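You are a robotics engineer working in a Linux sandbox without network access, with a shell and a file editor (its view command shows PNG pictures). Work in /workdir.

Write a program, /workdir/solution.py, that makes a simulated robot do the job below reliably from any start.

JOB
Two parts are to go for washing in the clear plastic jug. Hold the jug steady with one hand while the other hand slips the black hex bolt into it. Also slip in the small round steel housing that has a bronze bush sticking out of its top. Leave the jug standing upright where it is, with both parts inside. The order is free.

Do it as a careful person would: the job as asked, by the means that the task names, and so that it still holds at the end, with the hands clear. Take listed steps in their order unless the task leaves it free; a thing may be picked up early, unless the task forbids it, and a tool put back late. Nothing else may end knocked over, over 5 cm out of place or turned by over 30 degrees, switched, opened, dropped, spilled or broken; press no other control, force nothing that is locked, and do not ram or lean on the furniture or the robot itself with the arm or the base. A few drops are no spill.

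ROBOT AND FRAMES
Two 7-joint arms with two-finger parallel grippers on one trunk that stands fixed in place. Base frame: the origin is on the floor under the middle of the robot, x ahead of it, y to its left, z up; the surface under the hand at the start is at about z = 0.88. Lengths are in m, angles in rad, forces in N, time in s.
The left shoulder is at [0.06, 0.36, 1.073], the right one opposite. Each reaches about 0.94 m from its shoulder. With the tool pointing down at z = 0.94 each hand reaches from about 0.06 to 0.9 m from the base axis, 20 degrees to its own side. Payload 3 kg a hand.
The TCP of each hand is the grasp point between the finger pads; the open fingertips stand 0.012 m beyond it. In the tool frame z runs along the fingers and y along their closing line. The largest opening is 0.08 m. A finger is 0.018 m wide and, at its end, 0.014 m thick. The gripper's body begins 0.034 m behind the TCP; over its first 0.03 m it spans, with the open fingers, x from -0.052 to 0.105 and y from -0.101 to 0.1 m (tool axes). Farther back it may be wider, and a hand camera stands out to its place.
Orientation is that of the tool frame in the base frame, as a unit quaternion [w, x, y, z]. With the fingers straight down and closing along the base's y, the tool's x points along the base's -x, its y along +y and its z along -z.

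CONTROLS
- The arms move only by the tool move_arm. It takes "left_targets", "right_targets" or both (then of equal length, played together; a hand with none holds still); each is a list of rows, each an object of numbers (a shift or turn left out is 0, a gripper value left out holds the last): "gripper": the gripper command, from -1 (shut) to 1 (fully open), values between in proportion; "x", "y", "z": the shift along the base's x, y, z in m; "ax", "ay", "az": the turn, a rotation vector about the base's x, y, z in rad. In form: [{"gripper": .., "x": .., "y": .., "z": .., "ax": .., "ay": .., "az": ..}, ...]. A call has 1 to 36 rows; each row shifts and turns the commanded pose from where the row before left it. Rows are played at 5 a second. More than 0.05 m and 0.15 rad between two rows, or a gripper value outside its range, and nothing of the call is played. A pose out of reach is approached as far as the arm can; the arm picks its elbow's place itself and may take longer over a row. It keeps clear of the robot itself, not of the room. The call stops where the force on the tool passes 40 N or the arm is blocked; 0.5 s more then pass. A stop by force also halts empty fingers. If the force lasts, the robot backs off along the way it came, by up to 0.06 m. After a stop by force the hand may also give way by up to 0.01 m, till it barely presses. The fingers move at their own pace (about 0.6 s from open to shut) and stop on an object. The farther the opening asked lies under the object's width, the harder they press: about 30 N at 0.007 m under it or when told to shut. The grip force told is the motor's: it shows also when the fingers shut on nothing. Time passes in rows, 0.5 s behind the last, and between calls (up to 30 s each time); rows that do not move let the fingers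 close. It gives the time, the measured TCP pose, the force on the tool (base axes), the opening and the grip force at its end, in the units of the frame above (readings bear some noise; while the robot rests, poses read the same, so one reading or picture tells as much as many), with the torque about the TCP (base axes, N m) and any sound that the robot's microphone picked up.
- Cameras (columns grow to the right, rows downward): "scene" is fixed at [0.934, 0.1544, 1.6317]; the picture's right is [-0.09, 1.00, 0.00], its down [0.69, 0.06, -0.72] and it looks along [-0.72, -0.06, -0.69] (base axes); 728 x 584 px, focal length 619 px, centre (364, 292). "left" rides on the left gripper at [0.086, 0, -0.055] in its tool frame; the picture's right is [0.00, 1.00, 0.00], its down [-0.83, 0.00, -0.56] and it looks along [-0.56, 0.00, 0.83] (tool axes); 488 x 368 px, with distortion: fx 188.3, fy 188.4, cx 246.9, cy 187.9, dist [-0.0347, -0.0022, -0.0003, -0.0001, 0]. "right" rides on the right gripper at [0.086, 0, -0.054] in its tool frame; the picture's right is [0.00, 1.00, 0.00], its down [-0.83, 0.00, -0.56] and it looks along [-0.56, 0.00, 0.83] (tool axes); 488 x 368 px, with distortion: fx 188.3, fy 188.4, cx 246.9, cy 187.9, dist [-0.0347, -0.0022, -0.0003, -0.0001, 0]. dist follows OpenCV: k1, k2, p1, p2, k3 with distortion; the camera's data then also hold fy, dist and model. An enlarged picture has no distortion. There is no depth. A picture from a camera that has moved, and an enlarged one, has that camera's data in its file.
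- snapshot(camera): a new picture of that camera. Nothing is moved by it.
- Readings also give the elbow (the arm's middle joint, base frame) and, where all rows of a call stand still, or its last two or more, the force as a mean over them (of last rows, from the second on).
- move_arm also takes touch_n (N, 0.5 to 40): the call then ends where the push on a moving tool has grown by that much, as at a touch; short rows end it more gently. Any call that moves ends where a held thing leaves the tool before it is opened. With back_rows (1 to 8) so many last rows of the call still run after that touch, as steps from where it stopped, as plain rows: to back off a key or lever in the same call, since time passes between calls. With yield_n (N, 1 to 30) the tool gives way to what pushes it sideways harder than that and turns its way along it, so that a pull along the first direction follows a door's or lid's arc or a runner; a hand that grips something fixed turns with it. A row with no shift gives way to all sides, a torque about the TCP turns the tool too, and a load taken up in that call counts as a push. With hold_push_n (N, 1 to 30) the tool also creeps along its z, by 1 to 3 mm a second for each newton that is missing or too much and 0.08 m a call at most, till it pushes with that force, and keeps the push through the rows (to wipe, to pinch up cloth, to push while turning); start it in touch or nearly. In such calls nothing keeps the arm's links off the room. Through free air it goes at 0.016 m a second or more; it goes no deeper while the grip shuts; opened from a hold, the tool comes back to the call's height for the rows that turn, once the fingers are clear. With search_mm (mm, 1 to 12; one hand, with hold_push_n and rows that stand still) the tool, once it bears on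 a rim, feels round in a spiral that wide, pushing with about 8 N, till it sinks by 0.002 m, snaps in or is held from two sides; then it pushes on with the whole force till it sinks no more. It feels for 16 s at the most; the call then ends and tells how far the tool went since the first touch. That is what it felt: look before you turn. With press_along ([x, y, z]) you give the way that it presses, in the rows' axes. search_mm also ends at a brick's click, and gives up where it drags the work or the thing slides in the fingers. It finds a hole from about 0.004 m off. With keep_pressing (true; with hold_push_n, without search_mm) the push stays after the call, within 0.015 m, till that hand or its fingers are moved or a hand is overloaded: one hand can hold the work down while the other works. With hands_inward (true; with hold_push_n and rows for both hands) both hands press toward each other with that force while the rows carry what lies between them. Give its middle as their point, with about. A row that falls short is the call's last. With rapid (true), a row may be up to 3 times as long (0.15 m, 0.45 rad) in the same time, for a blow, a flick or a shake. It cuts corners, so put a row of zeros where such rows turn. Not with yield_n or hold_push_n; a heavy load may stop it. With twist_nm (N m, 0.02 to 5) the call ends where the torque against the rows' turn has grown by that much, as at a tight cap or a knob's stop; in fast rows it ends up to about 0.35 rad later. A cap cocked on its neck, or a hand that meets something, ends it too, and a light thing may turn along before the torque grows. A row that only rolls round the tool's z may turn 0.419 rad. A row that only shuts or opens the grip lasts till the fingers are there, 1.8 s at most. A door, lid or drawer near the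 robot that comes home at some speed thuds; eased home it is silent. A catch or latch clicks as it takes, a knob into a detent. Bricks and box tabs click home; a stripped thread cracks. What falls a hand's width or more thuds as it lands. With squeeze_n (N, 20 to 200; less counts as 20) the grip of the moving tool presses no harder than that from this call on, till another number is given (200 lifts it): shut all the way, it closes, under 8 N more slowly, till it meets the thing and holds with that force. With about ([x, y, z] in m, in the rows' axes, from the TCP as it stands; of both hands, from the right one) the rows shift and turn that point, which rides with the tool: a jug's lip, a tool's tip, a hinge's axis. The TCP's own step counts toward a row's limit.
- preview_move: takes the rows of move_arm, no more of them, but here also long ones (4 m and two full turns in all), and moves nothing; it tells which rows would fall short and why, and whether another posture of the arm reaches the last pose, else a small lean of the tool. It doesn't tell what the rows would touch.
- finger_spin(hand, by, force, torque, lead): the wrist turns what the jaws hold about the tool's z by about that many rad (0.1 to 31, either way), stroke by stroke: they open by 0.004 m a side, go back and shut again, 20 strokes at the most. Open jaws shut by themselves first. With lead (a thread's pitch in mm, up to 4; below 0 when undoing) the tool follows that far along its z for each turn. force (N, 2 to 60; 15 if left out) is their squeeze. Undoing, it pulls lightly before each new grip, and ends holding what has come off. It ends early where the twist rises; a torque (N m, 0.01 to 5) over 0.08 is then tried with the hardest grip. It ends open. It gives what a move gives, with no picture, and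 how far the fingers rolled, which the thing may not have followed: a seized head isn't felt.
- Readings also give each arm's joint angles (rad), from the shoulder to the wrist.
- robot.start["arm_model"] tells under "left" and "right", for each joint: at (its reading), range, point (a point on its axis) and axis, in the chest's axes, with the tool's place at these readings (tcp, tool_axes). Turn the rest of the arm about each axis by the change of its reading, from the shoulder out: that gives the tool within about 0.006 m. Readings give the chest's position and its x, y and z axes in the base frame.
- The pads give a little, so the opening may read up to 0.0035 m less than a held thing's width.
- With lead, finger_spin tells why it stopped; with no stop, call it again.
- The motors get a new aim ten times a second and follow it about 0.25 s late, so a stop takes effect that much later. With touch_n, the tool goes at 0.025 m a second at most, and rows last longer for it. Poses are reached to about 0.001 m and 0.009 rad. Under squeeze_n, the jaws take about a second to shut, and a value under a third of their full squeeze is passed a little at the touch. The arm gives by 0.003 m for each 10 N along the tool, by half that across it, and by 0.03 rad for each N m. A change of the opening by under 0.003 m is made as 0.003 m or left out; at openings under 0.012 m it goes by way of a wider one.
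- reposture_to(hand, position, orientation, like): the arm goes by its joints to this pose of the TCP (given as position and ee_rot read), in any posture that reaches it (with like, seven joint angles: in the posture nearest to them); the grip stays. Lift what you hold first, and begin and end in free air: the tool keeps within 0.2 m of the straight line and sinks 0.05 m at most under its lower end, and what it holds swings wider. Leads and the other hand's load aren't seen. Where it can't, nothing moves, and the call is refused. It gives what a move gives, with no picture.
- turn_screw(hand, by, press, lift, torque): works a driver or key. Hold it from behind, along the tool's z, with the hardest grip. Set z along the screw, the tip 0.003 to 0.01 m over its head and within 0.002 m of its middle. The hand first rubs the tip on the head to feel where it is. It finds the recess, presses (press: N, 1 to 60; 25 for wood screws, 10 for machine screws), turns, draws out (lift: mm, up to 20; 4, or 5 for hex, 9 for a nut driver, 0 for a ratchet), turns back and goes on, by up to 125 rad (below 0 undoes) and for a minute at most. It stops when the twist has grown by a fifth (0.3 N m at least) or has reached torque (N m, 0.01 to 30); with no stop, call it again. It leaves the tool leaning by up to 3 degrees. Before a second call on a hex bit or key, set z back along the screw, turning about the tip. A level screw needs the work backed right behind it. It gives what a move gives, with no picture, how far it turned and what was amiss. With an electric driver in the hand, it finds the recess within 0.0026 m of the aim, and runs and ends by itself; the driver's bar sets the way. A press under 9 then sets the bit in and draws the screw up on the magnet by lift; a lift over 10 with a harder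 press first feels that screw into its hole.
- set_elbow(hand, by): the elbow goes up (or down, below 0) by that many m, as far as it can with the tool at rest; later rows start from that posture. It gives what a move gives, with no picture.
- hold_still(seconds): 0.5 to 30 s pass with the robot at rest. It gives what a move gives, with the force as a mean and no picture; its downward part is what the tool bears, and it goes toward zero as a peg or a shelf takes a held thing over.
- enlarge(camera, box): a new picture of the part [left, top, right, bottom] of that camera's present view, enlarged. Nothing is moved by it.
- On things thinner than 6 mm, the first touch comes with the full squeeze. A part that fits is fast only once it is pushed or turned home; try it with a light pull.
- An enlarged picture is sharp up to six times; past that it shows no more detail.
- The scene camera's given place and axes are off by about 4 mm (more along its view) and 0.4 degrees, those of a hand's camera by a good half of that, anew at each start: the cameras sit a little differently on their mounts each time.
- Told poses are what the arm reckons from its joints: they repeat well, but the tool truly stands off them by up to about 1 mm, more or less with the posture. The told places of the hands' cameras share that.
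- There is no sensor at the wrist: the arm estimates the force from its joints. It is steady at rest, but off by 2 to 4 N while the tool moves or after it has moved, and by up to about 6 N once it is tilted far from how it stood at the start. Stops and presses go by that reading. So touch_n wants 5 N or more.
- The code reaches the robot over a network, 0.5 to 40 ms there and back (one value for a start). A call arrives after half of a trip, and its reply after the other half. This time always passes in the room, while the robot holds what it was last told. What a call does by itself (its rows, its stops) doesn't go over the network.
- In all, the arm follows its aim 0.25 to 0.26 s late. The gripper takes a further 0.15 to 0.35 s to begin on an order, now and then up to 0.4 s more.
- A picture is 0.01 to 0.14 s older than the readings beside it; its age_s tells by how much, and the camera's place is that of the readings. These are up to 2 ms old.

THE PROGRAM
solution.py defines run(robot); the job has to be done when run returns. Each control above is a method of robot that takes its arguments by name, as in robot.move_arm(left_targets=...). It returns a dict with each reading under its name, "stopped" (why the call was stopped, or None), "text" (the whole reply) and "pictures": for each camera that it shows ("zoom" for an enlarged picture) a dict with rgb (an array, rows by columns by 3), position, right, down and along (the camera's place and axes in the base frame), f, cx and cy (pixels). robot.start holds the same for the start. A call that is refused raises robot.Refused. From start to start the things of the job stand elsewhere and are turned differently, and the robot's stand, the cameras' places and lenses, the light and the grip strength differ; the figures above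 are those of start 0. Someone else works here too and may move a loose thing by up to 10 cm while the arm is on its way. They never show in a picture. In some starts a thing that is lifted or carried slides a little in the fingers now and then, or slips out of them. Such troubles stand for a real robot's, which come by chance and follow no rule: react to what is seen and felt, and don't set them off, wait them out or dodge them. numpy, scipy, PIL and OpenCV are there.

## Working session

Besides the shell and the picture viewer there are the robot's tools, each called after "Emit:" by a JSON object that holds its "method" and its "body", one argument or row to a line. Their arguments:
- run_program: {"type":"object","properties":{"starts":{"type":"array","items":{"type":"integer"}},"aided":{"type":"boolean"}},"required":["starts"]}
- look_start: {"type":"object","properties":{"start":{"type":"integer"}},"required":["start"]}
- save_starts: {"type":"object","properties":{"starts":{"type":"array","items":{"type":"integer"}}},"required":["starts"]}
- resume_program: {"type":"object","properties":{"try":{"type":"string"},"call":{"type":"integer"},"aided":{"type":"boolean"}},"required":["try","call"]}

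Start 0 reads:
t: 0.0
left_position: [0.4484, 0.3208, 1.2942]
left_ee_rot: [0.0, 0.0, 1.0, 0.001]
left_force: [0.0, 0.0, 0.0]
left_wrist_torque: [0.0, 0.0, 0.0]
left_gripper_width: 0.08
left_grip_force: 0.1
left_joint angles: [0.019, -0.487, 0.058, 1.983, 0.026, 1.644, 0.073]
left_elbow: [-0.0151, 0.357, 1.391]
right_position: [0.4755, -0.0952, 1.3111]
right_ee_rot: [0.0, 0.0, 1.0, 0.0]
right_force: [0.0, 0.0, 0.0]
right_wrist_torque: [0.0, 0.0, 0.0]
right_gripper_width: 0.08
right_grip_force: 0.2
right_joint angles: [0.428, -0.162, 0.124, 1.634, 0.021, 1.669, 0.552]
right_elbow: [0.0828, -0.3392, 1.3979]
chest position: [-0.0, -0.0002, 1.073]
chest axes: [[1.0, 0.0, 0.0], [0.0, 1.0, 0.0], [0.0, 0.0, 1.0]]
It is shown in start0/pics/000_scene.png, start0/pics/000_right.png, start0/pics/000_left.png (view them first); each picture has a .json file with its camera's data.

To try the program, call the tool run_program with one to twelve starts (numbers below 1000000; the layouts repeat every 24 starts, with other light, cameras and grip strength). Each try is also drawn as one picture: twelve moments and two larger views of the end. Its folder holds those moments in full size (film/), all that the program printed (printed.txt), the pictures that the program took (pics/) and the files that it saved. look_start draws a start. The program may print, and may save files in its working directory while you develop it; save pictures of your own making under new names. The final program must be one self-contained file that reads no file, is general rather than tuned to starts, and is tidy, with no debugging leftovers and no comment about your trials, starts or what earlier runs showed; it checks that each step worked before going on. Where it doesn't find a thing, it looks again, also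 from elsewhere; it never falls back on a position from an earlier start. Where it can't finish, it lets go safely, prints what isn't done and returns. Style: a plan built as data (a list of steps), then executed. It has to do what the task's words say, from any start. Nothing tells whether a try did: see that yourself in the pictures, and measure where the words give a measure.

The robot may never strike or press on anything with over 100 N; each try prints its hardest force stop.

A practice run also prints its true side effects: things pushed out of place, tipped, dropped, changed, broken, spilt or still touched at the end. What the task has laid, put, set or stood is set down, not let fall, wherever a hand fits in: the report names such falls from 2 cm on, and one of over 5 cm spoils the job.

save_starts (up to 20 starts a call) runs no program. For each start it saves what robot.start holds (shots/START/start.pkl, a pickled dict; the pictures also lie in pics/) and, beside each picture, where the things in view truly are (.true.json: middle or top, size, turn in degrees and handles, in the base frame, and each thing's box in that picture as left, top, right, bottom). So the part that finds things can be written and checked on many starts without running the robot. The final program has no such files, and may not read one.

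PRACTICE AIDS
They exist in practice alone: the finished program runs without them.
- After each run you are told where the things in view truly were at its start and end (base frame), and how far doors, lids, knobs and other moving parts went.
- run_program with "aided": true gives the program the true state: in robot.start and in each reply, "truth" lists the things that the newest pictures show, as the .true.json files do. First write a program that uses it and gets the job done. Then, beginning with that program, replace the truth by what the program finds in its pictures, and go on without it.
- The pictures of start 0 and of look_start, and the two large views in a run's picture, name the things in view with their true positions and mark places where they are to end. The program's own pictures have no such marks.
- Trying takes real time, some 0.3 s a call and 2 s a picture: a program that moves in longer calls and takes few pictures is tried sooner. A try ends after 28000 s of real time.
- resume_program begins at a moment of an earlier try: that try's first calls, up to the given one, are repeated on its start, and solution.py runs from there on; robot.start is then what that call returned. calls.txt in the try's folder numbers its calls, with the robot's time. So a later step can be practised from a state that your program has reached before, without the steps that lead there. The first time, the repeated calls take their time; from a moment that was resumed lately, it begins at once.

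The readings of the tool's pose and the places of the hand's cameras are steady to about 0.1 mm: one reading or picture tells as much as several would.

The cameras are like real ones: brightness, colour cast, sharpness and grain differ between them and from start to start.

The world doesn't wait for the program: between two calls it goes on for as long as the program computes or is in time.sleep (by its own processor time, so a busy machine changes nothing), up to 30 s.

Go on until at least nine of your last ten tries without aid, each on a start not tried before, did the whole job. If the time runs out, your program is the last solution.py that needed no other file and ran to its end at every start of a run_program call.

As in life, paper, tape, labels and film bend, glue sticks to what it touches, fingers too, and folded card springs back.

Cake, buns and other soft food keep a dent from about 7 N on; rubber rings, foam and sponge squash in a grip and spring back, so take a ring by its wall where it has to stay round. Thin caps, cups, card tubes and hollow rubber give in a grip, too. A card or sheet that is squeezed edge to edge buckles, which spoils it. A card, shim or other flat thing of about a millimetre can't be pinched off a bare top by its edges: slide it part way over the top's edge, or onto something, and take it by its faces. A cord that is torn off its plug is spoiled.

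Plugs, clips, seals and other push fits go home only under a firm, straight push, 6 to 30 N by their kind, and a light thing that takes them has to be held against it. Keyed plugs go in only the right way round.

```bash
cd /workdir; ls -laR . | head -50; cat start0/pics/*.json; nproc; free -g; python3 -c "import cv2, scipy, numpy; print(cv2.__version__, scipy.__version__, numpy.__version__)"
```

```text
.:
total 16
drwxr-xr-x  4 agent agent 4096 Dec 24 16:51 .
drwxr-xr-x 22 root  root  4096 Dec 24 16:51 ..
drwxr-xr-x  2 agent agent 4096 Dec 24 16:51 pics
drwxr-xr-x  3 agent agent 4096 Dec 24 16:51 start0

./pics:
total 8
drwxr-xr-x 2 agent agent 4096 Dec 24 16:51 .
drwxr-xr-x 4 agent agent 4096 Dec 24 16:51 ..

./start0:
total 12
drwxr-xr-x 3 agent agent 4096 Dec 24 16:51 .
drwxr-xr-x 4 agent agent 4096 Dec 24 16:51 ..
drwxr-xr-x 2 agent agent 4096 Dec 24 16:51 pics

./start0/pics:
total 1040
drwxr-xr-x 2 agent agent   4096 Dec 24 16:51 .
drwxr-xr-x 3 agent agent   4096 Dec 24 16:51 ..
-rw-r--r-- 1 agent agent    274 Jan  1  1970 000_left.json
-rw-r--r-- 1 agent agent 241334 Jan  1  1970 000_left.png
-rw-r--r-- 1 agent agent    277 Jan  1  1970 000_right.json
-rw-r--r-- 1 agent agent 262646 Jan  1  1970 000_right.png
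-rw-r--r-- 1 agent agent    196 Jan  1  1970 000_scene.json
-rw-r--r-- 1 agent agent 534162 Jan  1  1970 000_scene.png
{"position": [0.3623, 0.3204, 1.3485], "right": [0.0001, 1.0, 0.0027], "down": [0.8271, -0.0017, 0.562], "along": [0.562, 0.0021, -0.8271], "f": 188.3, "cx": 246.9, "cy": 187.9, "fy": 188.4, "dist": [-0.0347, -0.0022, -0.0003, -0.0001, 0], "model": "radial", "age_s": 0.042}{"position": [0.3892, -0.0953, 1.3648], "right": [0.0006, 1.0, 0.0013], "down": [0.8271, -0.0012, 0.5621], "along": [0.5621, 0.0008, -0.8271], "f": 188.3, "cx": 246.9, "cy": 187.9, "fy": 188.4, "dist": [-0.0347, -0.0022, -0.0003, -0.0001, 0], "model": "radial", "age_s": 0.028}{"position": [0.934, 0.1544, 1.6317], "right": [-0.0899, 0.996, 0.0], "down": [0.6897, 0.0622, -0.7214], "along": [-0.7185, -0.0648, -0.6925], "f": 619.4, "cx": 364.0, "cy": 292.0, "age_s": 0.068}2
               total        used        free      shared  buff/cache   available
Mem:               3           0           3           0           0           3
Swap:              0           0           0
4.12.0 1.16.1 2.3.5
```

View /workdir/start0/pics/000_scene.png

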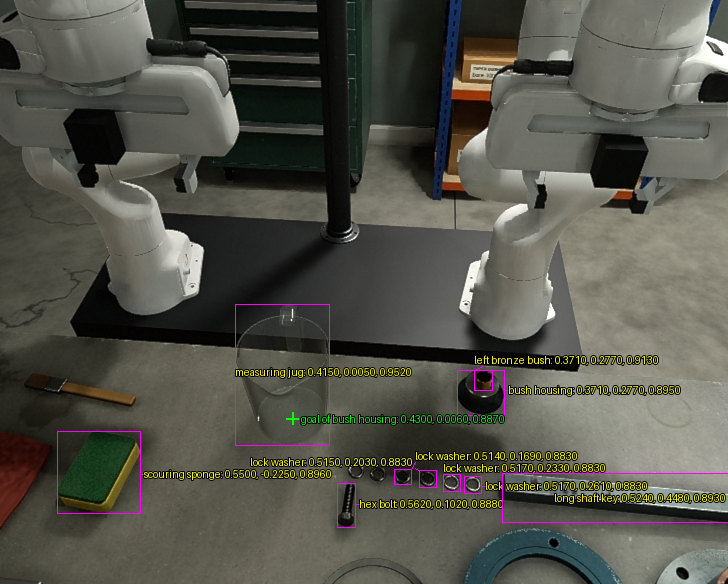

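View /workdir/start0/pics/000_right.png

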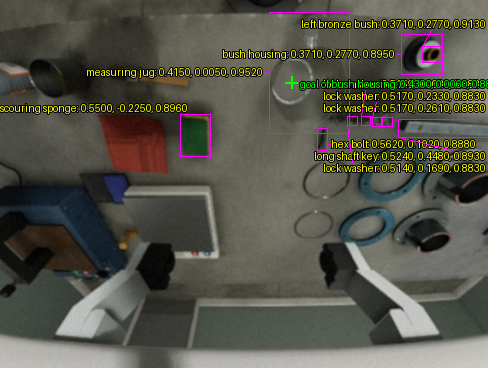

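View /workdir/start0/pics/000_left.png

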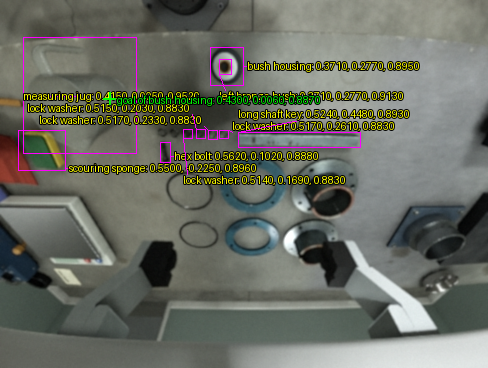

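Emit:
{"method": "save_starts", "body": {
  "starts": [0,1,2,3,4,5,6,7,8,9,10,11,12,13,14,15,16,17,18,19]
}}

```text
shots/0: start.pkl, pics/000_scene.true.json, pics/000_right.true.json, pics/000_left.true.json
shots/1: start.pkl, pics/000_scene.true.json, pics/000_right.true.json, pics/000_left.true.json
shots/2: start.pkl, pics/000_scene.true.json, pics/000_right.true.json, pics/000_left.true.json
shots/3: start.pkl, pics/000_scene.true.json, pics/000_right.true.json, pics/000_left.true.json
shots/4: start.pkl, pics/000_scene.true.json, pics/000_right.true.json, pics/000_left.true.json
shots/5: start.pkl, pics/000_scene.true.json, pics/000_right.true.json, pics/000_left.true.json
shots/6: start.pkl, pics/000_scene.true.json, pics/000_right.true.json, pics/000_left.true.json
shots/7: start.pkl, pics/000_scene.true.json, pics/000_right.true.json, pics/000_left.true.json
shots/8: start.pkl, pics/000_scene.true.json, pics/000_right.true.json, pics/000_left.true.json
shots/9: start.pkl, pics/000_scene.true.json, pics/000_right.true.json, pics/000_left.true.json
shots/10: start.pkl, pics/000_scene.true.json, pics/000_right.true.json, pics/000_left.true.json
shots/11: start.pkl, pics/000_scene.true.json, pics/000_right.true.json, pics/000_left.true.json
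shots/12: start.pkl, pics/000_scene.true.json, pics/000_right.true.json, pics/000_left.true.json
shots/13: start.pkl, pics/000_scene.true.json, pics/000_right.true.json, pics/000_left.true.json
shots/14: start.pkl, pics/000_scene.true.json, pics/000_right.true.json, pics/000_left.true.json
shots/15: start.pkl, pics/000_scene.true.json, pics/000_right.true.json, pics/000_left.true.json
shots/16: start.pkl, pics/000_scene.true.json, pics/000_right.true.json, pics/000_left.true.json
shots/17: start.pkl, pics/000_scene.true.json, pics/000_right.true.json, pics/000_left.true.json
shots/18: start.pkl, pics/000_scene.true.json, pics/000_right.true.json, pics/000_left.true.json
shots/19: start.pkl, pics/000_scene.true.json, pics/000_right.true.json, pics/000_left.true.json
```

Emit:
{"method": "save_starts", "body": {
  "starts": [20,21,22,23,24,25,26,27,28,29,30,31,32,33,34,35,36,37,38,39]
}}

```text
shots/20: start.pkl, pics/000_scene.true.json, pics/000_right.true.json, pics/000_left.true.json
shots/21: start.pkl, pics/000_scene.true.json, pics/000_right.true.json, pics/000_left.true.json
shots/22: start.pkl, pics/000_scene.true.json, pics/000_right.true.json, pics/000_left.true.json
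shots/23: start.pkl, pics/000_scene.true.json, pics/000_right.true.json, pics/000_left.true.json
shots/24: start.pkl, pics/000_scene.true.json, pics/000_right.true.json, pics/000_left.true.json
shots/25: start.pkl, pics/000_scene.true.json, pics/000_right.true.json, pics/000_left.true.json
shots/26: start.pkl, pics/000_scene.true.json, pics/000_right.true.json, pics/000_left.true.json
shots/27: start.pkl, pics/000_scene.true.json, pics/000_right.true.json, pics/000_left.true.json
shots/28: start.pkl, pics/000_scene.true.json, pics/000_right.true.json, pics/000_left.true.json
shots/29: start.pkl, pics/000_scene.true.json, pics/000_right.true.json, pics/000_left.true.json
shots/30: start.pkl, pics/000_scene.true.json, pics/000_right.true.json, pics/000_left.true.json
shots/31: start.pkl, pics/000_scene.true.json, pics/000_right.true.json, pics/000_left.true.json
shots/32: start.pkl, pics/000_scene.true.json, pics/000_right.true.json, pics/000_left.true.json
shots/33: start.pkl, pics/000_scene.true.json, pics/000_right.true.json, pics/000_left.true.json
shots/34: start.pkl, pics/000_scene.true.json, pics/000_right.true.json, pics/000_left.true.json
shots/35: start.pkl, pics/000_scene.true.json, pics/000_right.true.json, pics/000_left.true.json
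shots/36: start.pkl, pics/000_scene.true.json, pics/000_right.true.json, pics/000_left.true.json
shots/37: start.pkl, pics/000_scene.true.json, pics/000_right.true.json, pics/000_left.true.json
shots/38: start.pkl, pics/000_scene.true.json, pics/000_right.true.json, pics/000_left.true.json
shots/39: start.pkl, pics/000_scene.true.json, pics/000_right.true.json, pics/000_left.true.json
```

```bash
cd /workdir; ls -R shots/0; cat shots/0/pics/000_scene.true.json; python3 -c "
import pickle
s=pickle.load(open('shots/0/start.pkl','rb'))
for k,v in s.items():
    if k=='pictures':
        for c,p in v.items(): print(c,{a:(b if a!='rgb' else b.shape) for a,b in p.items()})
    else: print(k,repr(v))
"
```

```text
shots/0:
pics
start.pkl

shots/0/pics:
000_left.json
000_left.png
000_left.true.json
000_right.json
000_right.png
000_right.true.json
000_scene.json
000_scene.png
000_scene.true.json
{"time_s": 0.0, "things": [{"name": "measuring jug", "centre": [0.415, 0.005, 0.952], "size": [0.173, 0.12, 0.145], "yaw": -175.0, "tilt": 0, "foot_top_z": [0.88, 1.025], "handles": [[0.335, -0.003, 0.96]], "box": [235, 304, 329, 445]}, {"name": "hex bolt", "centre": [0.562, 0.102, 0.888], "size": [0.022, 0.019, 0.052], "yaw": 89.0, "tilt": 86, "foot_top_z": [0.877, 0.9], "box": [337, 483, 355, 527]}, {"name": "bush housing", "centre": [0.371, 0.277, 0.895], "size": [0.068, 0.068, 0.03], "yaw": -12.0, "tilt": 0, "foot_top_z": [0.88, 0.91], "box": [457, 370, 504, 415]}, {"name": "left bronze bush", "centre": [0.371, 0.277, 0.913], "moves": "slides", "axis": [0.0, 0.0, -1.0], "now": 0.0, "shut_open": [0.0, 0.016], "box": [474, 370, 492, 390]}, {"name": "lock washer", "centre": [0.517, 0.261, 0.883], "size": [0.022, 0.022, 0.006], "yaw": 147.0, "tilt": 0, "foot_top_z": [0.88, 0.886], "box":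 [464, 476, 481, 493]}, {"name": "lock washer", "centre": [0.517, 0.233, 0.883], "size": [0.022, 0.022, 0.006], "yaw": 178.0, "tilt": 0, "foot_top_z": [0.88, 0.886], "box": [443, 474, 460, 491]}, {"name": "long shaft key", "centre": [0.524, 0.448, 0.893], "size": [0.296, 0.025, 0.025], "yaw": 89.0, "tilt": 0, "foot_top_z": [0.88, 0.905], "box": [502, 473, 728, 522]}, {"name": "lock washer", "centre": [0.515, 0.203, 0.883], "size": [0.022, 0.021, 0.006], "yaw": -142.0, "tilt": 0, "foot_top_z": [0.88, 0.886], "box": [419, 470, 436, 487]}, {"name": "scouring sponge", "centre": [0.55, -0.225, 0.896], "corners": [[0.502, -0.25, 0.883], [0.591, -0.259, 0.883], [0.598, -0.2, 0.883], [0.509, -0.191, 0.909]], "top_z": 0.912, "box": [57, 431, 140, 513]}, {"name": "lock washer", "centre": [0.514, 0.169, 0.883], "size": [0.022, 0.021, 0.006], "yaw": 75.0, "tilt": 0, "foot_top_z": [0.88, 0.886], "box": [394, 469, 411, 484]}]}stopped None
text 't: 0.0\nleft_position: [0.4484, 0.3208, 1.2942]\nleft_ee_rot: [0.0, 0.0, 1.0, 0.001]\nleft_force: [0.0, 0.0, 0.0]\nleft_wrist_torque: [0.0, 0.0, 0.0]\nleft_gripper_width: 0.08\nleft_grip_force: 0.1\nleft_joint angles: [0.019, -0.487, 0.058, 1.983, 0.026, 1.644, 0.073]\nleft_elbow: [-0.0151, 0.357, 1.391]\nright_position: [0.4755, -0.0952, 1.3111]\nright_ee_rot: [0.0, 0.0, 1.0, 0.0]\nright_force: [0.0, 0.0, 0.0]\nright_wrist_torque: [0.0, 0.0, 0.0]\nright_gripper_width: 0.08\nright_grip_force: 0.2\nright_joint angles: [0.428, -0.162, 0.124, 1.634, 0.021, 1.669, 0.552]\nright_elbow: [0.0828, -0.3392, 1.3979]\nchest position: [-0.0, -0.0002, 1.073]\nchest axes: [[1.0, 0.0, 0.0], [0.0, 1.0, 0.0], [0.0, 0.0, 1.0]]'
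t 0.0
left_position [0.4484, 0.3208, 1.2942]
left_ee_rot [0.0, 0.0, 1.0, 0.001]
left_force [0.0, 0.0, 0.0]
left_wrist_torque [0.0, 0.0, 0.0]
left_gripper_width 0.08
left_grip_force 0.1
left_joint angles [0.019, -0.487, 0.058, 1.983, 0.026, 1.644, 0.073]
left_elbow [-0.0151, 0.357, 1.391]
right_position [0.4755, -0.0952, 1.3111]
right_ee_rot [0.0, 0.0, 1.0, 0.0]
right_force [0.0, 0.0, 0.0]
right_wrist_torque [0.0, 0.0, 0.0]
right_gripper_width 0.08
right_grip_force 0.2
right_joint angles [0.428, -0.162, 0.124, 1.634, 0.021, 1.669, 0.552]
right_elbow [0.0828, -0.3392, 1.3979]
chest position [-0.0, -0.0002, 1.073]
chest axes [[1.0, 0.0, 0.0], [0.0, 1.0, 0.0], [0.0, 0.0, 1.0]]
scene {'position': array([0.934 , 0.1544, 1.6317]), 'right': array([-0.0899,  0.996 ,  0.    ]), 'down': array([ 0.6897,  0.0622, -0.7214]), 'along': array([-0.7185, -0.0648, -0.6925]), 'f': 619.4, 'cx': 364.0, 'cy': 292.0, 'age_s': 0.068, 'rgb': (584, 728, 3)}
right {'position': array([ 0.3892, -0.0953,  1.3648]), 'right': array([6.0e-04, 1.0e+00, 1.3e-03]), 'down': array([ 0.8271, -0.0012,  0.5621]), 'along': array([ 5.621e-01,  8.000e-04, -8.271e-01]), 'f': 188.3, 'cx': 246.9, 'cy': 187.9, 'fy': 188.4, 'dist': array([-0.0347, -0.0022, -0.0003, -0.0001,  0.    ]), 'model': 'radial', 'age_s': 0.028, 'rgb': (368, 488, 3)}
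left {'position': array([0.3623, 0.3204, 1.3485]), 'right': array([1.0e-04, 1.0e+00, 2.7e-03]), 'down': array([ 0.8271, -0.0017,  0.562 ]), 'along': array([ 0.562 ,  0.0021, -0.8271]), 'f': 188.3, 'cx': 246.9, 'cy': 187.9, 'fy': 188.4, 'dist': array([-0.0347, -0.0022, -0.0003, -0.0001,  0.    ]), 'model': 'radial', 'age_s': 0.042, 'rgb': (368, 488, 3)}
arm_model {'left': {'at': [0.0199, -0.4866, 0.0576, 1.98304, 0.02583, 1.6448, 0.07278], 'range': [[-2.86234, 2.86234], [-1.72788, 1.72788], [-2.86234, 2.86234], [0.10472, 3.03687], [-2.86234, 2.86234], [-0.57596, 3.12414], [-3.64774, 2.07694]], 'point': [[0.06, 0.36, 0.0], [0.06, 0.36, 0.0], [-0.0878, 0.3629, 0.2793], [-0.0151, 0.3567, 0.3178], [0.3607, 0.3271, 0.4284], [0.3607, 0.3271, 0.4284], [0.4484, 0.3209, 0.3213]], 'axis': [[0.0, 0.0, -1.0], [0.0199, 0.9998, 0.0], [0.4676, -0.0093, -0.8839], [0.0707, 0.9971, 0.0269], [-0.9946, 0.0725, -0.0736], [0.0726, 0.9974, 0.0011], [0.0002, -0.0012, 1.0]], 'slides': [False, False, False, False, False, False, False], 'tcp': [0.4484, 0.321, 0.2213], 'tool_axes': [[-1.0, -0.0001, 0.0002], [-0.0001, 1.0, 0.0012], [-0.0002, 0.0012, -1.0]]}, 'right': {'at': [0.42708, -0.16284, 0.12357, 1.6338, 0.02025, 1.66906, 0.55117], 'range': [[-2.86234, 2.86234], [-1.72788, 1.72788], [-2.86234, 2.86234], [0.10472, 3.03687], [-2.86234, 2.86234], [-0.57596, 3.12414], [-3.64774, 2.07694]], 'point': [[0.06, -0.36, 0.0], [0.06, -0.36, 0.0], [0.0134, -0.3812, 0.3118], [0.0827, -0.3385, 0.3251], [0.4005, -0.1413, 0.4449], [0.4005, -0.1413, 0.4449], [0.4755, -0.0952, 0.338]], 'axis': [[0.0, 0.0, 1.0], [-0.4141, 0.9102, 0.0], [-0.1476, -0.0671, 0.9868], [-0.5216, 0.8529, -0.02], [0.8479, 0.5209, 0.0984], [-0.5235, 0.8521, 0.0002], [0.0001, 0.0003, -1.0]], 'slides': [False, False, False, False, False, False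, False], 'tcp': [0.4755, -0.0952, 0.238], 'tool_axes': [[-1.0, 0.0003, -0.0001], [0.0003, 1.0, 0.0003], [0.0001, 0.0003, -1.0]]}}
```

```bash
cd /workdir; cat > tab.py <<'E'
import json,pickle,glob,sys
import numpy as np
for s in range(40):
    st=pickle.load(open(f'shots/{s}/start.pkl','rb'))
    th={}
    for c in ['scene','left','right']:
        for t in json.load(open(f'shots/{s}/pics/000_{c}.true.json'))['things']:
            th.setdefault(t['name'],t)
    j=th.get('measuring jug');b=th.get('hex bolt');h=th.get('bush housing')
    print(s,'J',j['centre'],j['size'],j['yaw'],j['handles'],'| B',b and (b['centre'],b['size'],b['yaw'],b['tilt']),'| H',h and (h['centre'],h['size']))
    print('    ',st['left_position'],st['right_position'],st['pictures']['scene']['position'],st['pictures']['scene']['f'],st['chest position'], [k for k in th if k not in('measuring jug','hex bolt','bush housing')])
E
python3 tab.py
python3 - <<'E'
from PIL import Image
for k in range(4):
    im=Image.new('RGB',(728*3,584*2))
    for i in range(6):
        im.paste(Image.open(f'/workdir/shots/{k*6+i}/pics/000_scene.png'),((i%3)*728,(i//3)*584))
    im.save(f'/tmp/m{k}.png')
E
```

```text
0 J [0.415, 0.005, 0.952] [0.173, 0.12, 0.145] -175.0 [[0.335, -0.003, 0.96]] | B ([0.562, 0.102, 0.888], [0.022, 0.019, 0.052], 89.0, 86) | H ([0.371, 0.277, 0.895], [0.068, 0.068, 0.03])
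     [0.4484, 0.3208, 1.2942] [0.4755, -0.0952, 1.3111] [0.934  0.1544 1.6317] 619.4 [-0.0, -0.0002, 1.073] ['left bronze bush', 'lock washer', 'long shaft key', 'scouring sponge']
1 J [0.767, -0.138, 0.952] [0.173, 0.12, 0.145] -160.0 [[0.692, -0.165, 0.96]] | B ([0.562, 0.052, 0.888], [0.022, 0.019, 0.052], 89.0, 86) | H ([0.408, 0.183, 0.895], [0.068, 0.068, 0.03])
     [0.5939, 0.1809, 1.2438] [0.5939, -0.235, 1.2504] [1.1144 0.0377 1.7623] 732.4 [0.0001, -0.0, 1.073] ['scouring sponge', 'lock washer', 'left bronze bush', 'back-up plate', 'retaining ring', 'long shaft key', 'red shop rag', 'oil brush']
2 J [0.719, -0.045, 0.952] [0.173, 0.12, 0.145] -180.0 [[0.639, -0.045, 0.96]] | B ([0.562, 0.052, 0.888], [0.022, 0.019, 0.052], 89.0, 86) | H ([0.421, -0.103, 0.895], [0.068, 0.068, 0.03])
     [0.4905, 0.2298, 1.3327] [0.532, -0.2467, 1.3367] [0.9823 0.3352 1.6415] 754.0 [0.0001, 0.0, 1.073] ['scouring sponge']
3 J [0.669, -0.044, 0.952] [0.173, 0.12, 0.145] 17.0 [[0.746, -0.021, 0.96]] | B ([0.612, 0.102, 0.888], [0.022, 0.019, 0.052], 89.0, 86) | H ([0.428, 0.266, 0.895], [0.068, 0.068, 0.03])
     [0.5462, 0.2841, 1.3296] [0.4556, -0.1675, 1.2936] [1.1112 0.013  1.6281] 742.8 [0.0001, 0.0001, 1.0731] ['scouring sponge', 'left bronze bush', 'oil brush', 'lock washer']
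4 J [0.549, -0.038, 0.952] [0.173, 0.12, 0.145] 162.0 [[0.473, -0.013, 0.96]] | B ([0.662, 0.102, 0.888], [0.022, 0.019, 0.052], 89.0, 86) | H ([0.533, 0.294, 0.895], [0.068, 0.068, 0.03])
     [0.5477, 0.32, 1.2744] [0.532, -0.1178, 1.2998] [0.9169 0.3308 1.714 ] 656.3 [0.0, -0.0002, 1.0729] ['left bronze bush', 'lock washer', 'long shaft key', 'scouring sponge', 'back-up plate']
5 J [0.424, -0.045, 0.952] [0.173, 0.12, 0.145] -73.0 [[0.448, -0.122, 0.96]] | B ([0.562, 0.102, 0.888], [0.022, 0.019, 0.052], 89.0, 86) | H ([0.603, -0.002, 0.895], [0.068, 0.068, 0.03])
     [0.5859, 0.2347, 1.2691] [0.5837, -0.3045, 1.2823] [ 0.9665 -0.1296  1.6981] 629.0 [-0.0001, -0.0001, 1.0729] ['lock washer', 'scouring sponge', 'back-up plate', 'red shop rag', 'retaining ring', 'left bronze bush', 'oil brush', 'long shaft key']
6 J [0.717, -0.114, 0.952] [0.173, 0.12, 0.145] -14.0 [[0.795, -0.133, 0.96]] | B ([0.662, 0.002, 0.888], [0.022, 0.019, 0.052], 89.0, 86) | H ([0.487, 0.159, 0.895], [0.068, 0.068, 0.03])
     [0.5138, 0.2026, 1.3425] [0.505, -0.2825, 1.3136] [0.8595 0.5446 2.0573] 802.3 [0.0, -0.0002, 1.0729] ['left bronze bush', 'scouring sponge']
7 J [0.73, -0.115, 0.952] [0.173, 0.12, 0.145] 180.0 [[0.65, -0.114, 0.96]] | B ([0.612, 0.052, 0.888], [0.022, 0.019, 0.052], 89.0, 86) | H ([0.418, 0.128, 0.895], [0.068, 0.068, 0.03])
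     [0.5712, 0.2704, 1.2785] [0.5103, -0.1938, 1.2829] [1.087  0.0452 1.7291] 696.5 [0.0, -0.0001, 1.073] ['lock washer', 'scouring sponge', 'long shaft key', 'back-up plate', 'left bronze bush', 'oil brush']
8 J [0.47, -0.045, 0.952] [0.173, 0.12, 0.145] 78.0 [[0.487, 0.034, 0.96]] | B ([0.612, 0.102, 0.888], [0.022, 0.019, 0.052], 89.0, 86) | H ([0.496, 0.333, 0.895], [0.068, 0.068, 0.03])
     [0.5336, 0.3043, 1.3233] [0.4801, -0.0706, 1.3366] [ 0.8012 -0.3382  1.6746] 733.1 [0.0002, -0.0, 1.0732] ['left bronze bush', 'lock washer']
9 J [0.595, -0.1, 0.952] [0.173, 0.12, 0.145] -173.0 [[0.515, -0.11, 0.96]] | B ([0.612, 0.052, 0.888], [0.022, 0.019, 0.052], 89.0, 86) | H ([0.457, 0.303, 0.895], [0.068, 0.068, 0.03])
     [0.5716, 0.275, 1.303] [0.5357, -0.1549, 1.2547] [0.9808 0.5552 2.0486] 802.3 [0.0001, 0.0, 1.073] ['scouring sponge', 'left bronze bush', 'lock washer', 'long shaft key', 'oil brush', 'back-up plate']
10 J [0.749, -0.186, 0.952] [0.173, 0.12, 0.145] -160.0 [[0.674, -0.214, 0.96]] | B ([0.662, 0.002, 0.888], [0.022, 0.019, 0.052], 89.0, 86) | H ([0.506, 0.026, 0.895], [0.068, 0.068, 0.03])
     [0.4681, 0.1279, 1.2847] [0.559, -0.391, 1.2448] [ 0.7944 -0.5365  1.7685] 625.9 [-0.0, -0.0001, 1.0731] ['oil brush', 'scouring sponge', 'left bronze bush', 'oil pot', 'red shop rag', 'lock washer', 'degreaser spray']
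11 J [0.701, -0.113, 0.952] [0.173, 0.12, 0.145] 150.0 [[0.632, -0.073, 0.96]] | B ([0.562, 0.052, 0.888], [0.022, 0.019, 0.052], 89.0, 86) | H ([0.385, 0.173, 0.895], [0.068, 0.068, 0.03])
     [0.5463, 0.2525, 1.2639] [0.4414, -0.2007, 1.3218] [ 1.1248 -0.1785  1.6553] 653.1 [-0.0, -0.0001, 1.073] ['lock washer', 'left bronze bush', 'back-up plate', 'long shaft key', 'retaining ring', 'scouring sponge']
12 J [0.743, -0.164, 0.952] [0.173, 0.12, 0.145] -179.0 [[0.663, -0.166, 0.96]] | B ([0.612, 0.002, 0.888], [0.022, 0.019, 0.052], 89.0, 86) | H ([0.587, -0.161, 0.895], [0.068, 0.068, 0.03])
     [0.5894, 0.1322, 1.2788] [0.5672, -0.409, 1.3356] [0.8688 0.3509 1.6807] 671.3 [-0.0, 0.0001, 1.073] ['lock washer', 'back-up plate', 'retaining ring', 'long shaft key', 'scouring sponge']
13 J [0.751, -0.2, 0.952] [0.173, 0.12, 0.145] -176.0 [[0.671, -0.205, 0.96]] | B ([0.562, 0.002, 0.888], [0.022, 0.019, 0.052], 89.0, 86) | H ([0.394, 0.212, 0.895], [0.068, 0.068, 0.03])
     [0.4626, 0.1469, 1.3397] [0.5846, -0.3634, 1.2722] [1.1464 0.0635 1.7219] 781.2 [-0.0, 0.0001, 1.0731] ['scouring sponge', 'red shop rag', 'oil brush', 'left bronze bush']
14 J [0.525, -0.086, 0.952] [0.173, 0.12, 0.145] 42.0 [[0.584, -0.032, 0.96]] | B ([0.612, 0.052, 0.888], [0.022, 0.019, 0.052], 89.0, 86) | H ([0.395, 0.17, 0.895], [0.068, 0.068, 0.03])
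     [0.6142, 0.3165, 1.2554] [0.4894, -0.2517, 1.2928] [0.9026 0.1436 1.7712] 684.0 [0.0, 0.0, 1.073] ['long shaft key', 'back-up plate', 'lock washer', 'scouring sponge', 'flanged taper bushing', 'oil brush', 'left bronze bush']
15 J [0.715, -0.119, 0.952] [0.173, 0.12, 0.145] 159.0 [[0.64, -0.09, 0.96]] | B ([0.562, 0.052, 0.888], [0.022, 0.019, 0.052], 89.0, 86) | H ([0.379, 0.183, 0.895], [0.068, 0.068, 0.03])
     [0.478, 0.2389, 1.3073] [0.45, -0.181, 1.3] [ 0.845  -0.3247  1.8306] 569.6 [0.0001, -0.0002, 1.0729] ['left bronze bush', 'scouring sponge', 'lock washer', 'long shaft key']
16 J [0.659, -0.068, 0.952] [0.173, 0.12, 0.145] -7.0 [[0.738, -0.078, 0.96]] | B ([0.662, 0.102, 0.888], [0.022, 0.019, 0.052], 89.0, 86) | H ([0.451, 0.005, 0.895], [0.068, 0.068, 0.03])
     [0.4947, 0.2478, 1.3409] [0.4558, -0.1682, 1.3001] [0.7326 0.5299 1.6877] 756.6 [0.0001, -0.0001, 1.0731] ['left bronze bush', 'oil brush']
17 J [0.636, -0.086, 0.952] [0.173, 0.12, 0.145] -175.0 [[0.556, -0.093, 0.96]] | B ([0.662, 0.102, 0.888], [0.022, 0.019, 0.052], 89.0, 86) | H ([0.65, 0.042, 0.895], [0.068, 0.068, 0.03])
     [0.4424, 0.1991, 1.3286] [0.5717, -0.1957, 1.2406] [1.0339 0.162  1.6925] 711.8 [-0.0001, -0.0, 1.073] ['scouring sponge', 'oil brush', 'left bronze bush', 'red shop rag', 'oil pot']
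18 J [0.766, -0.12, 0.952] [0.173, 0.12, 0.145] 175.0 [[0.686, -0.113, 0.96]] | B ([0.662, 0.052, 0.888], [0.022, 0.019, 0.052], 89.0, 86) | H ([0.502, -0.113, 0.895], [0.068, 0.068, 0.03])
     [0.5517, 0.1216, 1.2759] [0.4376, -0.2926, 1.2963] [ 0.9705 -0.3848  1.7141] 659.5 [-0.0003, -0.0, 1.073] ['lock washer', 'oil brush', 'left bronze bush']
19 J [0.501, -0.093, 0.952] [0.173, 0.12, 0.145] 124.0 [[0.456, -0.026, 0.96]] | B ([0.662, 0.052, 0.888], [0.022, 0.019, 0.052], 89.0, 86) | H ([0.457, 0.086, 0.895], [0.068, 0.068, 0.03])
     [0.5477, 0.1617, 1.3222] [0.5757, -0.3308, 1.2571] [0.8898 0.1357 1.7515] 613.8 [-0.0002, -0.0002, 1.073] ['scouring sponge', 'oil brush', 'red shop rag', 'oil pot', 'left bronze bush', 'lock washer']
20 J [0.513, -0.172, 0.952] [0.173, 0.12, 0.145] -4.0 [[0.593, -0.178, 0.96]] | B ([0.612, 0.002, 0.888], [0.022, 0.019, 0.052], 89.0, 86) | H ([0.477, 0.225, 0.895], [0.068, 0.068, 0.03])
     [0.5609, 0.1698, 1.2533] [0.5442, -0.3367, 1.3095] [ 0.8372 -0.3549  1.7626] 733.5 [0.0002, -0.0, 1.0729] ['left bronze bush', 'lock washer', 'long shaft key', 'back-up plate', 'scouring sponge', 'retaining ring', 'oil brush']
21 J [0.45, -0.122, 0.952] [0.173, 0.12, 0.145] 102.0 [[0.433, -0.043, 0.96]] | B ([0.562, 0.052, 0.888], [0.022, 0.019, 0.052], 89.0, 86) | H ([0.413, 0.191, 0.895], [0.068, 0.068, 0.03])
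     [0.6279, 0.2952, 1.2691] [0.5365, -0.2164, 1.3179] [ 0.8611 -0.413   1.6321] 800.5 [-0.0, -0.0, 1.0727] ['back-up plate', 'long shaft key', 'lock washer', 'flanged taper bushing', 'scouring sponge', 'left bronze bush', 'retaining ring']
22 J [0.523, -0.118, 0.952] [0.173, 0.12, 0.145] 6.0 [[0.603, -0.111, 0.96]] | B ([0.612, 0.002, 0.888], [0.022, 0.019, 0.052], 89.0, 86) | H ([0.454, 0.089, 0.895], [0.068, 0.068, 0.03])
     [0.5325, 0.231, 1.2662] [0.6221, -0.2995, 1.2903] [1.0072 0.0102 1.6961] 651.8 [0.0001, 0.0, 1.0731] ['left bronze bush', 'lock washer', 'long shaft key', 'scouring sponge', 'back-up plate', 'oil brush']
23 J [0.79, -0.221, 0.952] [0.173, 0.12, 0.145] -5.0 [[0.87, -0.227, 0.96]] | B ([0.612, 0.002, 0.888], [0.022, 0.019, 0.052], 89.0, 86) | H ([0.402, 0.096, 0.895], [0.068, 0.068, 0.03])
     [0.5673, 0.1218, 1.2638] [0.5674, -0.313, 1.2982] [ 1.154  -0.1325  1.7221] 642.1 [-0.0, -0.0001, 1.0731] ['lock washer', 'left bronze bush', 'scouring sponge', 'back-up plate', 'retaining ring', 'long shaft key', 'oil brush']
24 J [0.415, 0.005, 0.952] [0.173, 0.12, 0.145] -174.0 [[0.335, -0.003, 0.96]] | B ([0.562, 0.102, 0.888], [0.022, 0.019, 0.052], 89.0, 86) | H ([0.371, 0.277, 0.895], [0.068, 0.068, 0.03])
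     [0.5352, 0.4298, 1.2455] [0.5739, -0.1439, 1.2518] [0.9969 0.0183 1.6379] 634.9 [-0.0001, -0.0001, 1.0729] ['long shaft key', 'scouring sponge', 'flanged taper bushing', 'back-up plate', 'left bronze bush', 'lock washer', 'oil brush', 'red shop rag']
25 J [0.767, -0.138, 0.952] [0.173, 0.12, 0.145] -160.0 [[0.692, -0.165, 0.96]] | B ([0.562, 0.052, 0.888], [0.022, 0.019, 0.052], 89.0, 86) | H ([0.408, 0.183, 0.895], [0.068, 0.068, 0.03])
     [0.5561, 0.1727, 1.3131] [0.4556, -0.1668, 1.3099] [1.2715 0.0249 1.5721] 751.0 [-0.0001, 0.0002, 1.0731] ['left bronze bush', 'lock washer', 'scouring sponge']
26 J [0.719, -0.045, 0.952] [0.173, 0.12, 0.145] -180.0 [[0.639, -0.045, 0.96]] | B ([0.562, 0.052, 0.888], [0.022, 0.019, 0.052], 89.0, 86) | H ([0.421, -0.103, 0.895], [0.068, 0.068, 0.03])
     [0.4978, 0.2125, 1.3306] [0.5507, -0.3022, 1.3028] [1.1283 0.1888 1.518 ] 751.4 [-0.0, 0.0, 1.0731] ['scouring sponge', 'oil brush', 'red shop rag', 'lock washer']
27 J [0.669, -0.044, 0.952] [0.173, 0.12, 0.145] 17.0 [[0.746, -0.021, 0.96]] | B ([0.612, 0.102, 0.888], [0.022, 0.019, 0.052], 89.0, 86) | H ([0.428, 0.266, 0.895], [0.068, 0.068, 0.03])
     [0.5028, 0.3176, 1.274] [0.5032, -0.1648, 1.2472] [ 1.0551 -0.0243  1.6915] 683.8 [-0.0001, 0.0, 1.0731] ['scouring sponge', 'left bronze bush', 'oil brush', 'lock washer', 'long shaft key', 'back-up plate']
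28 J [0.549, -0.038, 0.952] [0.173, 0.12, 0.145] 162.0 [[0.473, -0.013, 0.96]] | B ([0.662, 0.102, 0.888], [0.022, 0.019, 0.052], 89.0, 86) | H ([0.533, 0.294, 0.895], [0.068, 0.068, 0.03])
     [0.5943, 0.3498, 1.2706] [0.4736, -0.1045, 1.3208] [ 0.9651 -0.5477  1.8872] 802.3 [-0.0001, -0.0001, 1.073] ['left bronze bush', 'long shaft key', 'lock washer', 'back-up plate']
29 J [0.424, -0.045, 0.952] [0.173, 0.12, 0.145] -73.0 [[0.448, -0.122, 0.96]] | B ([0.562, 0.102, 0.888], [0.022, 0.019, 0.052], 89.0, 86) | H ([0.603, -0.002, 0.895], [0.068, 0.068, 0.03])
     [0.4795, 0.23, 1.3279] [0.4525, -0.1755, 1.3142] [0.8089 0.2516 1.7427] 647.7 [0.0001, 0.0, 1.073] ['scouring sponge', 'lock washer']
30 J [0.717, -0.114, 0.952] [0.173, 0.12, 0.145] -14.0 [[0.795, -0.133, 0.96]] | B ([0.662, 0.002, 0.888], [0.022, 0.019, 0.052], 89.0, 86) | H ([0.487, 0.159, 0.895], [0.068, 0.068, 0.03])
     [0.5211, 0.2219, 1.3047] [0.5654, -0.3082, 1.3319] [ 0.9878 -0.1065  1.7774] 659.0 [0.0001, -0.0001, 1.0728] ['left bronze bush', 'lock washer', 'long shaft key', 'scouring sponge']
31 J [0.73, -0.115, 0.952] [0.173, 0.12, 0.145] 179.0 [[0.65, -0.114, 0.96]] | B ([0.612, 0.052, 0.888], [0.022, 0.019, 0.052], 89.0, 86) | H ([0.418, 0.128, 0.895], [0.068, 0.068, 0.03])
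     [0.5923, 0.2956, 1.307] [0.5226, -0.2838, 1.2779] [ 0.9165 -0.5147  1.6158] 629.4 [0.0001, 0.0001, 1.0728] ['scouring sponge', 'oil brush', 'long shaft key', 'lock washer', 'back-up plate', 'red shop rag']
32 J [0.47, -0.045, 0.952] [0.173, 0.12, 0.145] 78.0 [[0.487, 0.034, 0.96]] | B ([0.612, 0.102, 0.888], [0.022, 0.019, 0.052], 89.0, 86) | H ([0.496, 0.333, 0.895], [0.068, 0.068, 0.03])
     [0.4835, 0.3526, 1.2372] [0.5268, -0.1476, 1.2372] [ 0.3476 -0.5879  1.5046] 802.3 [0.0, -0.0, 1.0729] ['left bronze bush', 'scouring sponge', 'long shaft key', 'lock washer', 'oil brush', 'back-up plate', 'red shop rag']
33 J [0.594, -0.101, 0.952] [0.173, 0.12, 0.145] -173.0 [[0.515, -0.11, 0.96]] | B ([0.612, 0.052, 0.888], [0.022, 0.019, 0.052], 89.0, 86) | H ([0.457, 0.303, 0.895], [0.068, 0.068, 0.03])
     [0.4707, 0.2337, 1.2577] [0.5895, -0.2696, 1.2639] [1.1027 0.1286 1.6186] 691.7 [0.0, 0.0002, 1.073] ['left bronze bush', 'scouring sponge', 'lock washer', 'oil brush', 'long shaft key', 'red shop rag']
34 J [0.749, -0.186, 0.952] [0.173, 0.12, 0.145] -160.0 [[0.674, -0.214, 0.96]] | B ([0.662, 0.002, 0.888], [0.022, 0.019, 0.052], 89.0, 86) | H ([0.506, 0.026, 0.895], [0.068, 0.068, 0.03])
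     [0.5144, 0.1328, 1.302] [0.534, -0.3007, 1.2557] [ 1.1016 -0.2105  1.7106] 658.1 [-0.0001, 0.0001, 1.0731] ['scouring sponge', 'oil brush', 'left bronze bush', 'lock washer', 'red shop rag']
35 J [0.701, -0.113, 0.952] [0.173, 0.12, 0.145] 150.0 [[0.632, -0.073, 0.96]] | B ([0.562, 0.052, 0.888], [0.022, 0.019, 0.052], 89.0, 86) | H ([0.385, 0.173, 0.895], [0.068, 0.068, 0.03])
     [0.5708, 0.3041, 1.2528] [0.6266, -0.2418, 1.252] [ 1.0233 -0.0022  1.7964] 649.5 [-0.0, 0.0001, 1.0731] ['scouring sponge', 'long shaft key', 'back-up plate', 'lock washer', 'left bronze bush', 'flanged taper bushing', 'red shop rag', 'check scale', 'oil brush']
36 J [0.743, -0.164, 0.952] [0.173, 0.12, 0.145] -178.0 [[0.663, -0.166, 0.96]] | B ([0.612, 0.002, 0.888], [0.022, 0.019, 0.052], 89.0, 86) | H ([0.587, -0.161, 0.895], [0.068, 0.068, 0.03])
     [0.4682, 0.1275, 1.3146] [0.5104, -0.3805, 1.3414] [ 1.0189 -0.297   1.7643] 633.0 [-0.0, 0.0001, 1.0732] ['lock washer']
37 J [0.751, -0.2, 0.952] [0.173, 0.12, 0.145] -176.0 [[0.671, -0.205, 0.96]] | B ([0.562, 0.002, 0.888], [0.022, 0.019, 0.052], 89.0, 86) | H ([0.394, 0.212, 0.895], [0.068, 0.068, 0.03])
     [0.5455, 0.2237, 1.3176] [0.5074, -0.2374, 1.2468] [1.1568 0.1    1.7128] 775.6 [0.0, 0.0001, 1.0728] ['scouring sponge', 'oil brush', 'left bronze bush', 'lock washer', 'long shaft key', 'back-up plate']
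38 J [0.525, -0.086, 0.952] [0.173, 0.12, 0.145] 42.0 [[0.584, -0.032, 0.96]] | B ([0.612, 0.052, 0.888], [0.022, 0.019, 0.052], 89.0, 86) | H ([0.395, 0.17, 0.895], [0.068, 0.068, 0.03])
     [0.5069, 0.2056, 1.2692] [0.5507, -0.2276, 1.3227] [1.1557 0.0614 1.962 ] 802.3 [0.0001, -0.0002, 1.0731] ['left bronze bush', 'lock washer', 'long shaft key', 'scouring sponge', 'back-up plate']
39 J [0.715, -0.119, 0.952] [0.173, 0.12, 0.145] 159.0 [[0.64, -0.09, 0.96]] | B ([0.562, 0.052, 0.888], [0.022, 0.019, 0.052], 89.0, 86) | H ([0.379, 0.183, 0.895], [0.068, 0.068, 0.03])
     [0.5234, 0.2015, 1.2666] [0.5714, -0.2531, 1.2648] [ 0.9833 -0.3747  1.7051] 604.1 [0.0001, -0.0, 1.0731] ['scouring sponge', 'left bronze bush', 'lock washer', 'back-up plate', 'long shaft key', 'oil brush', 'red shop rag', 'retaining ring']
```

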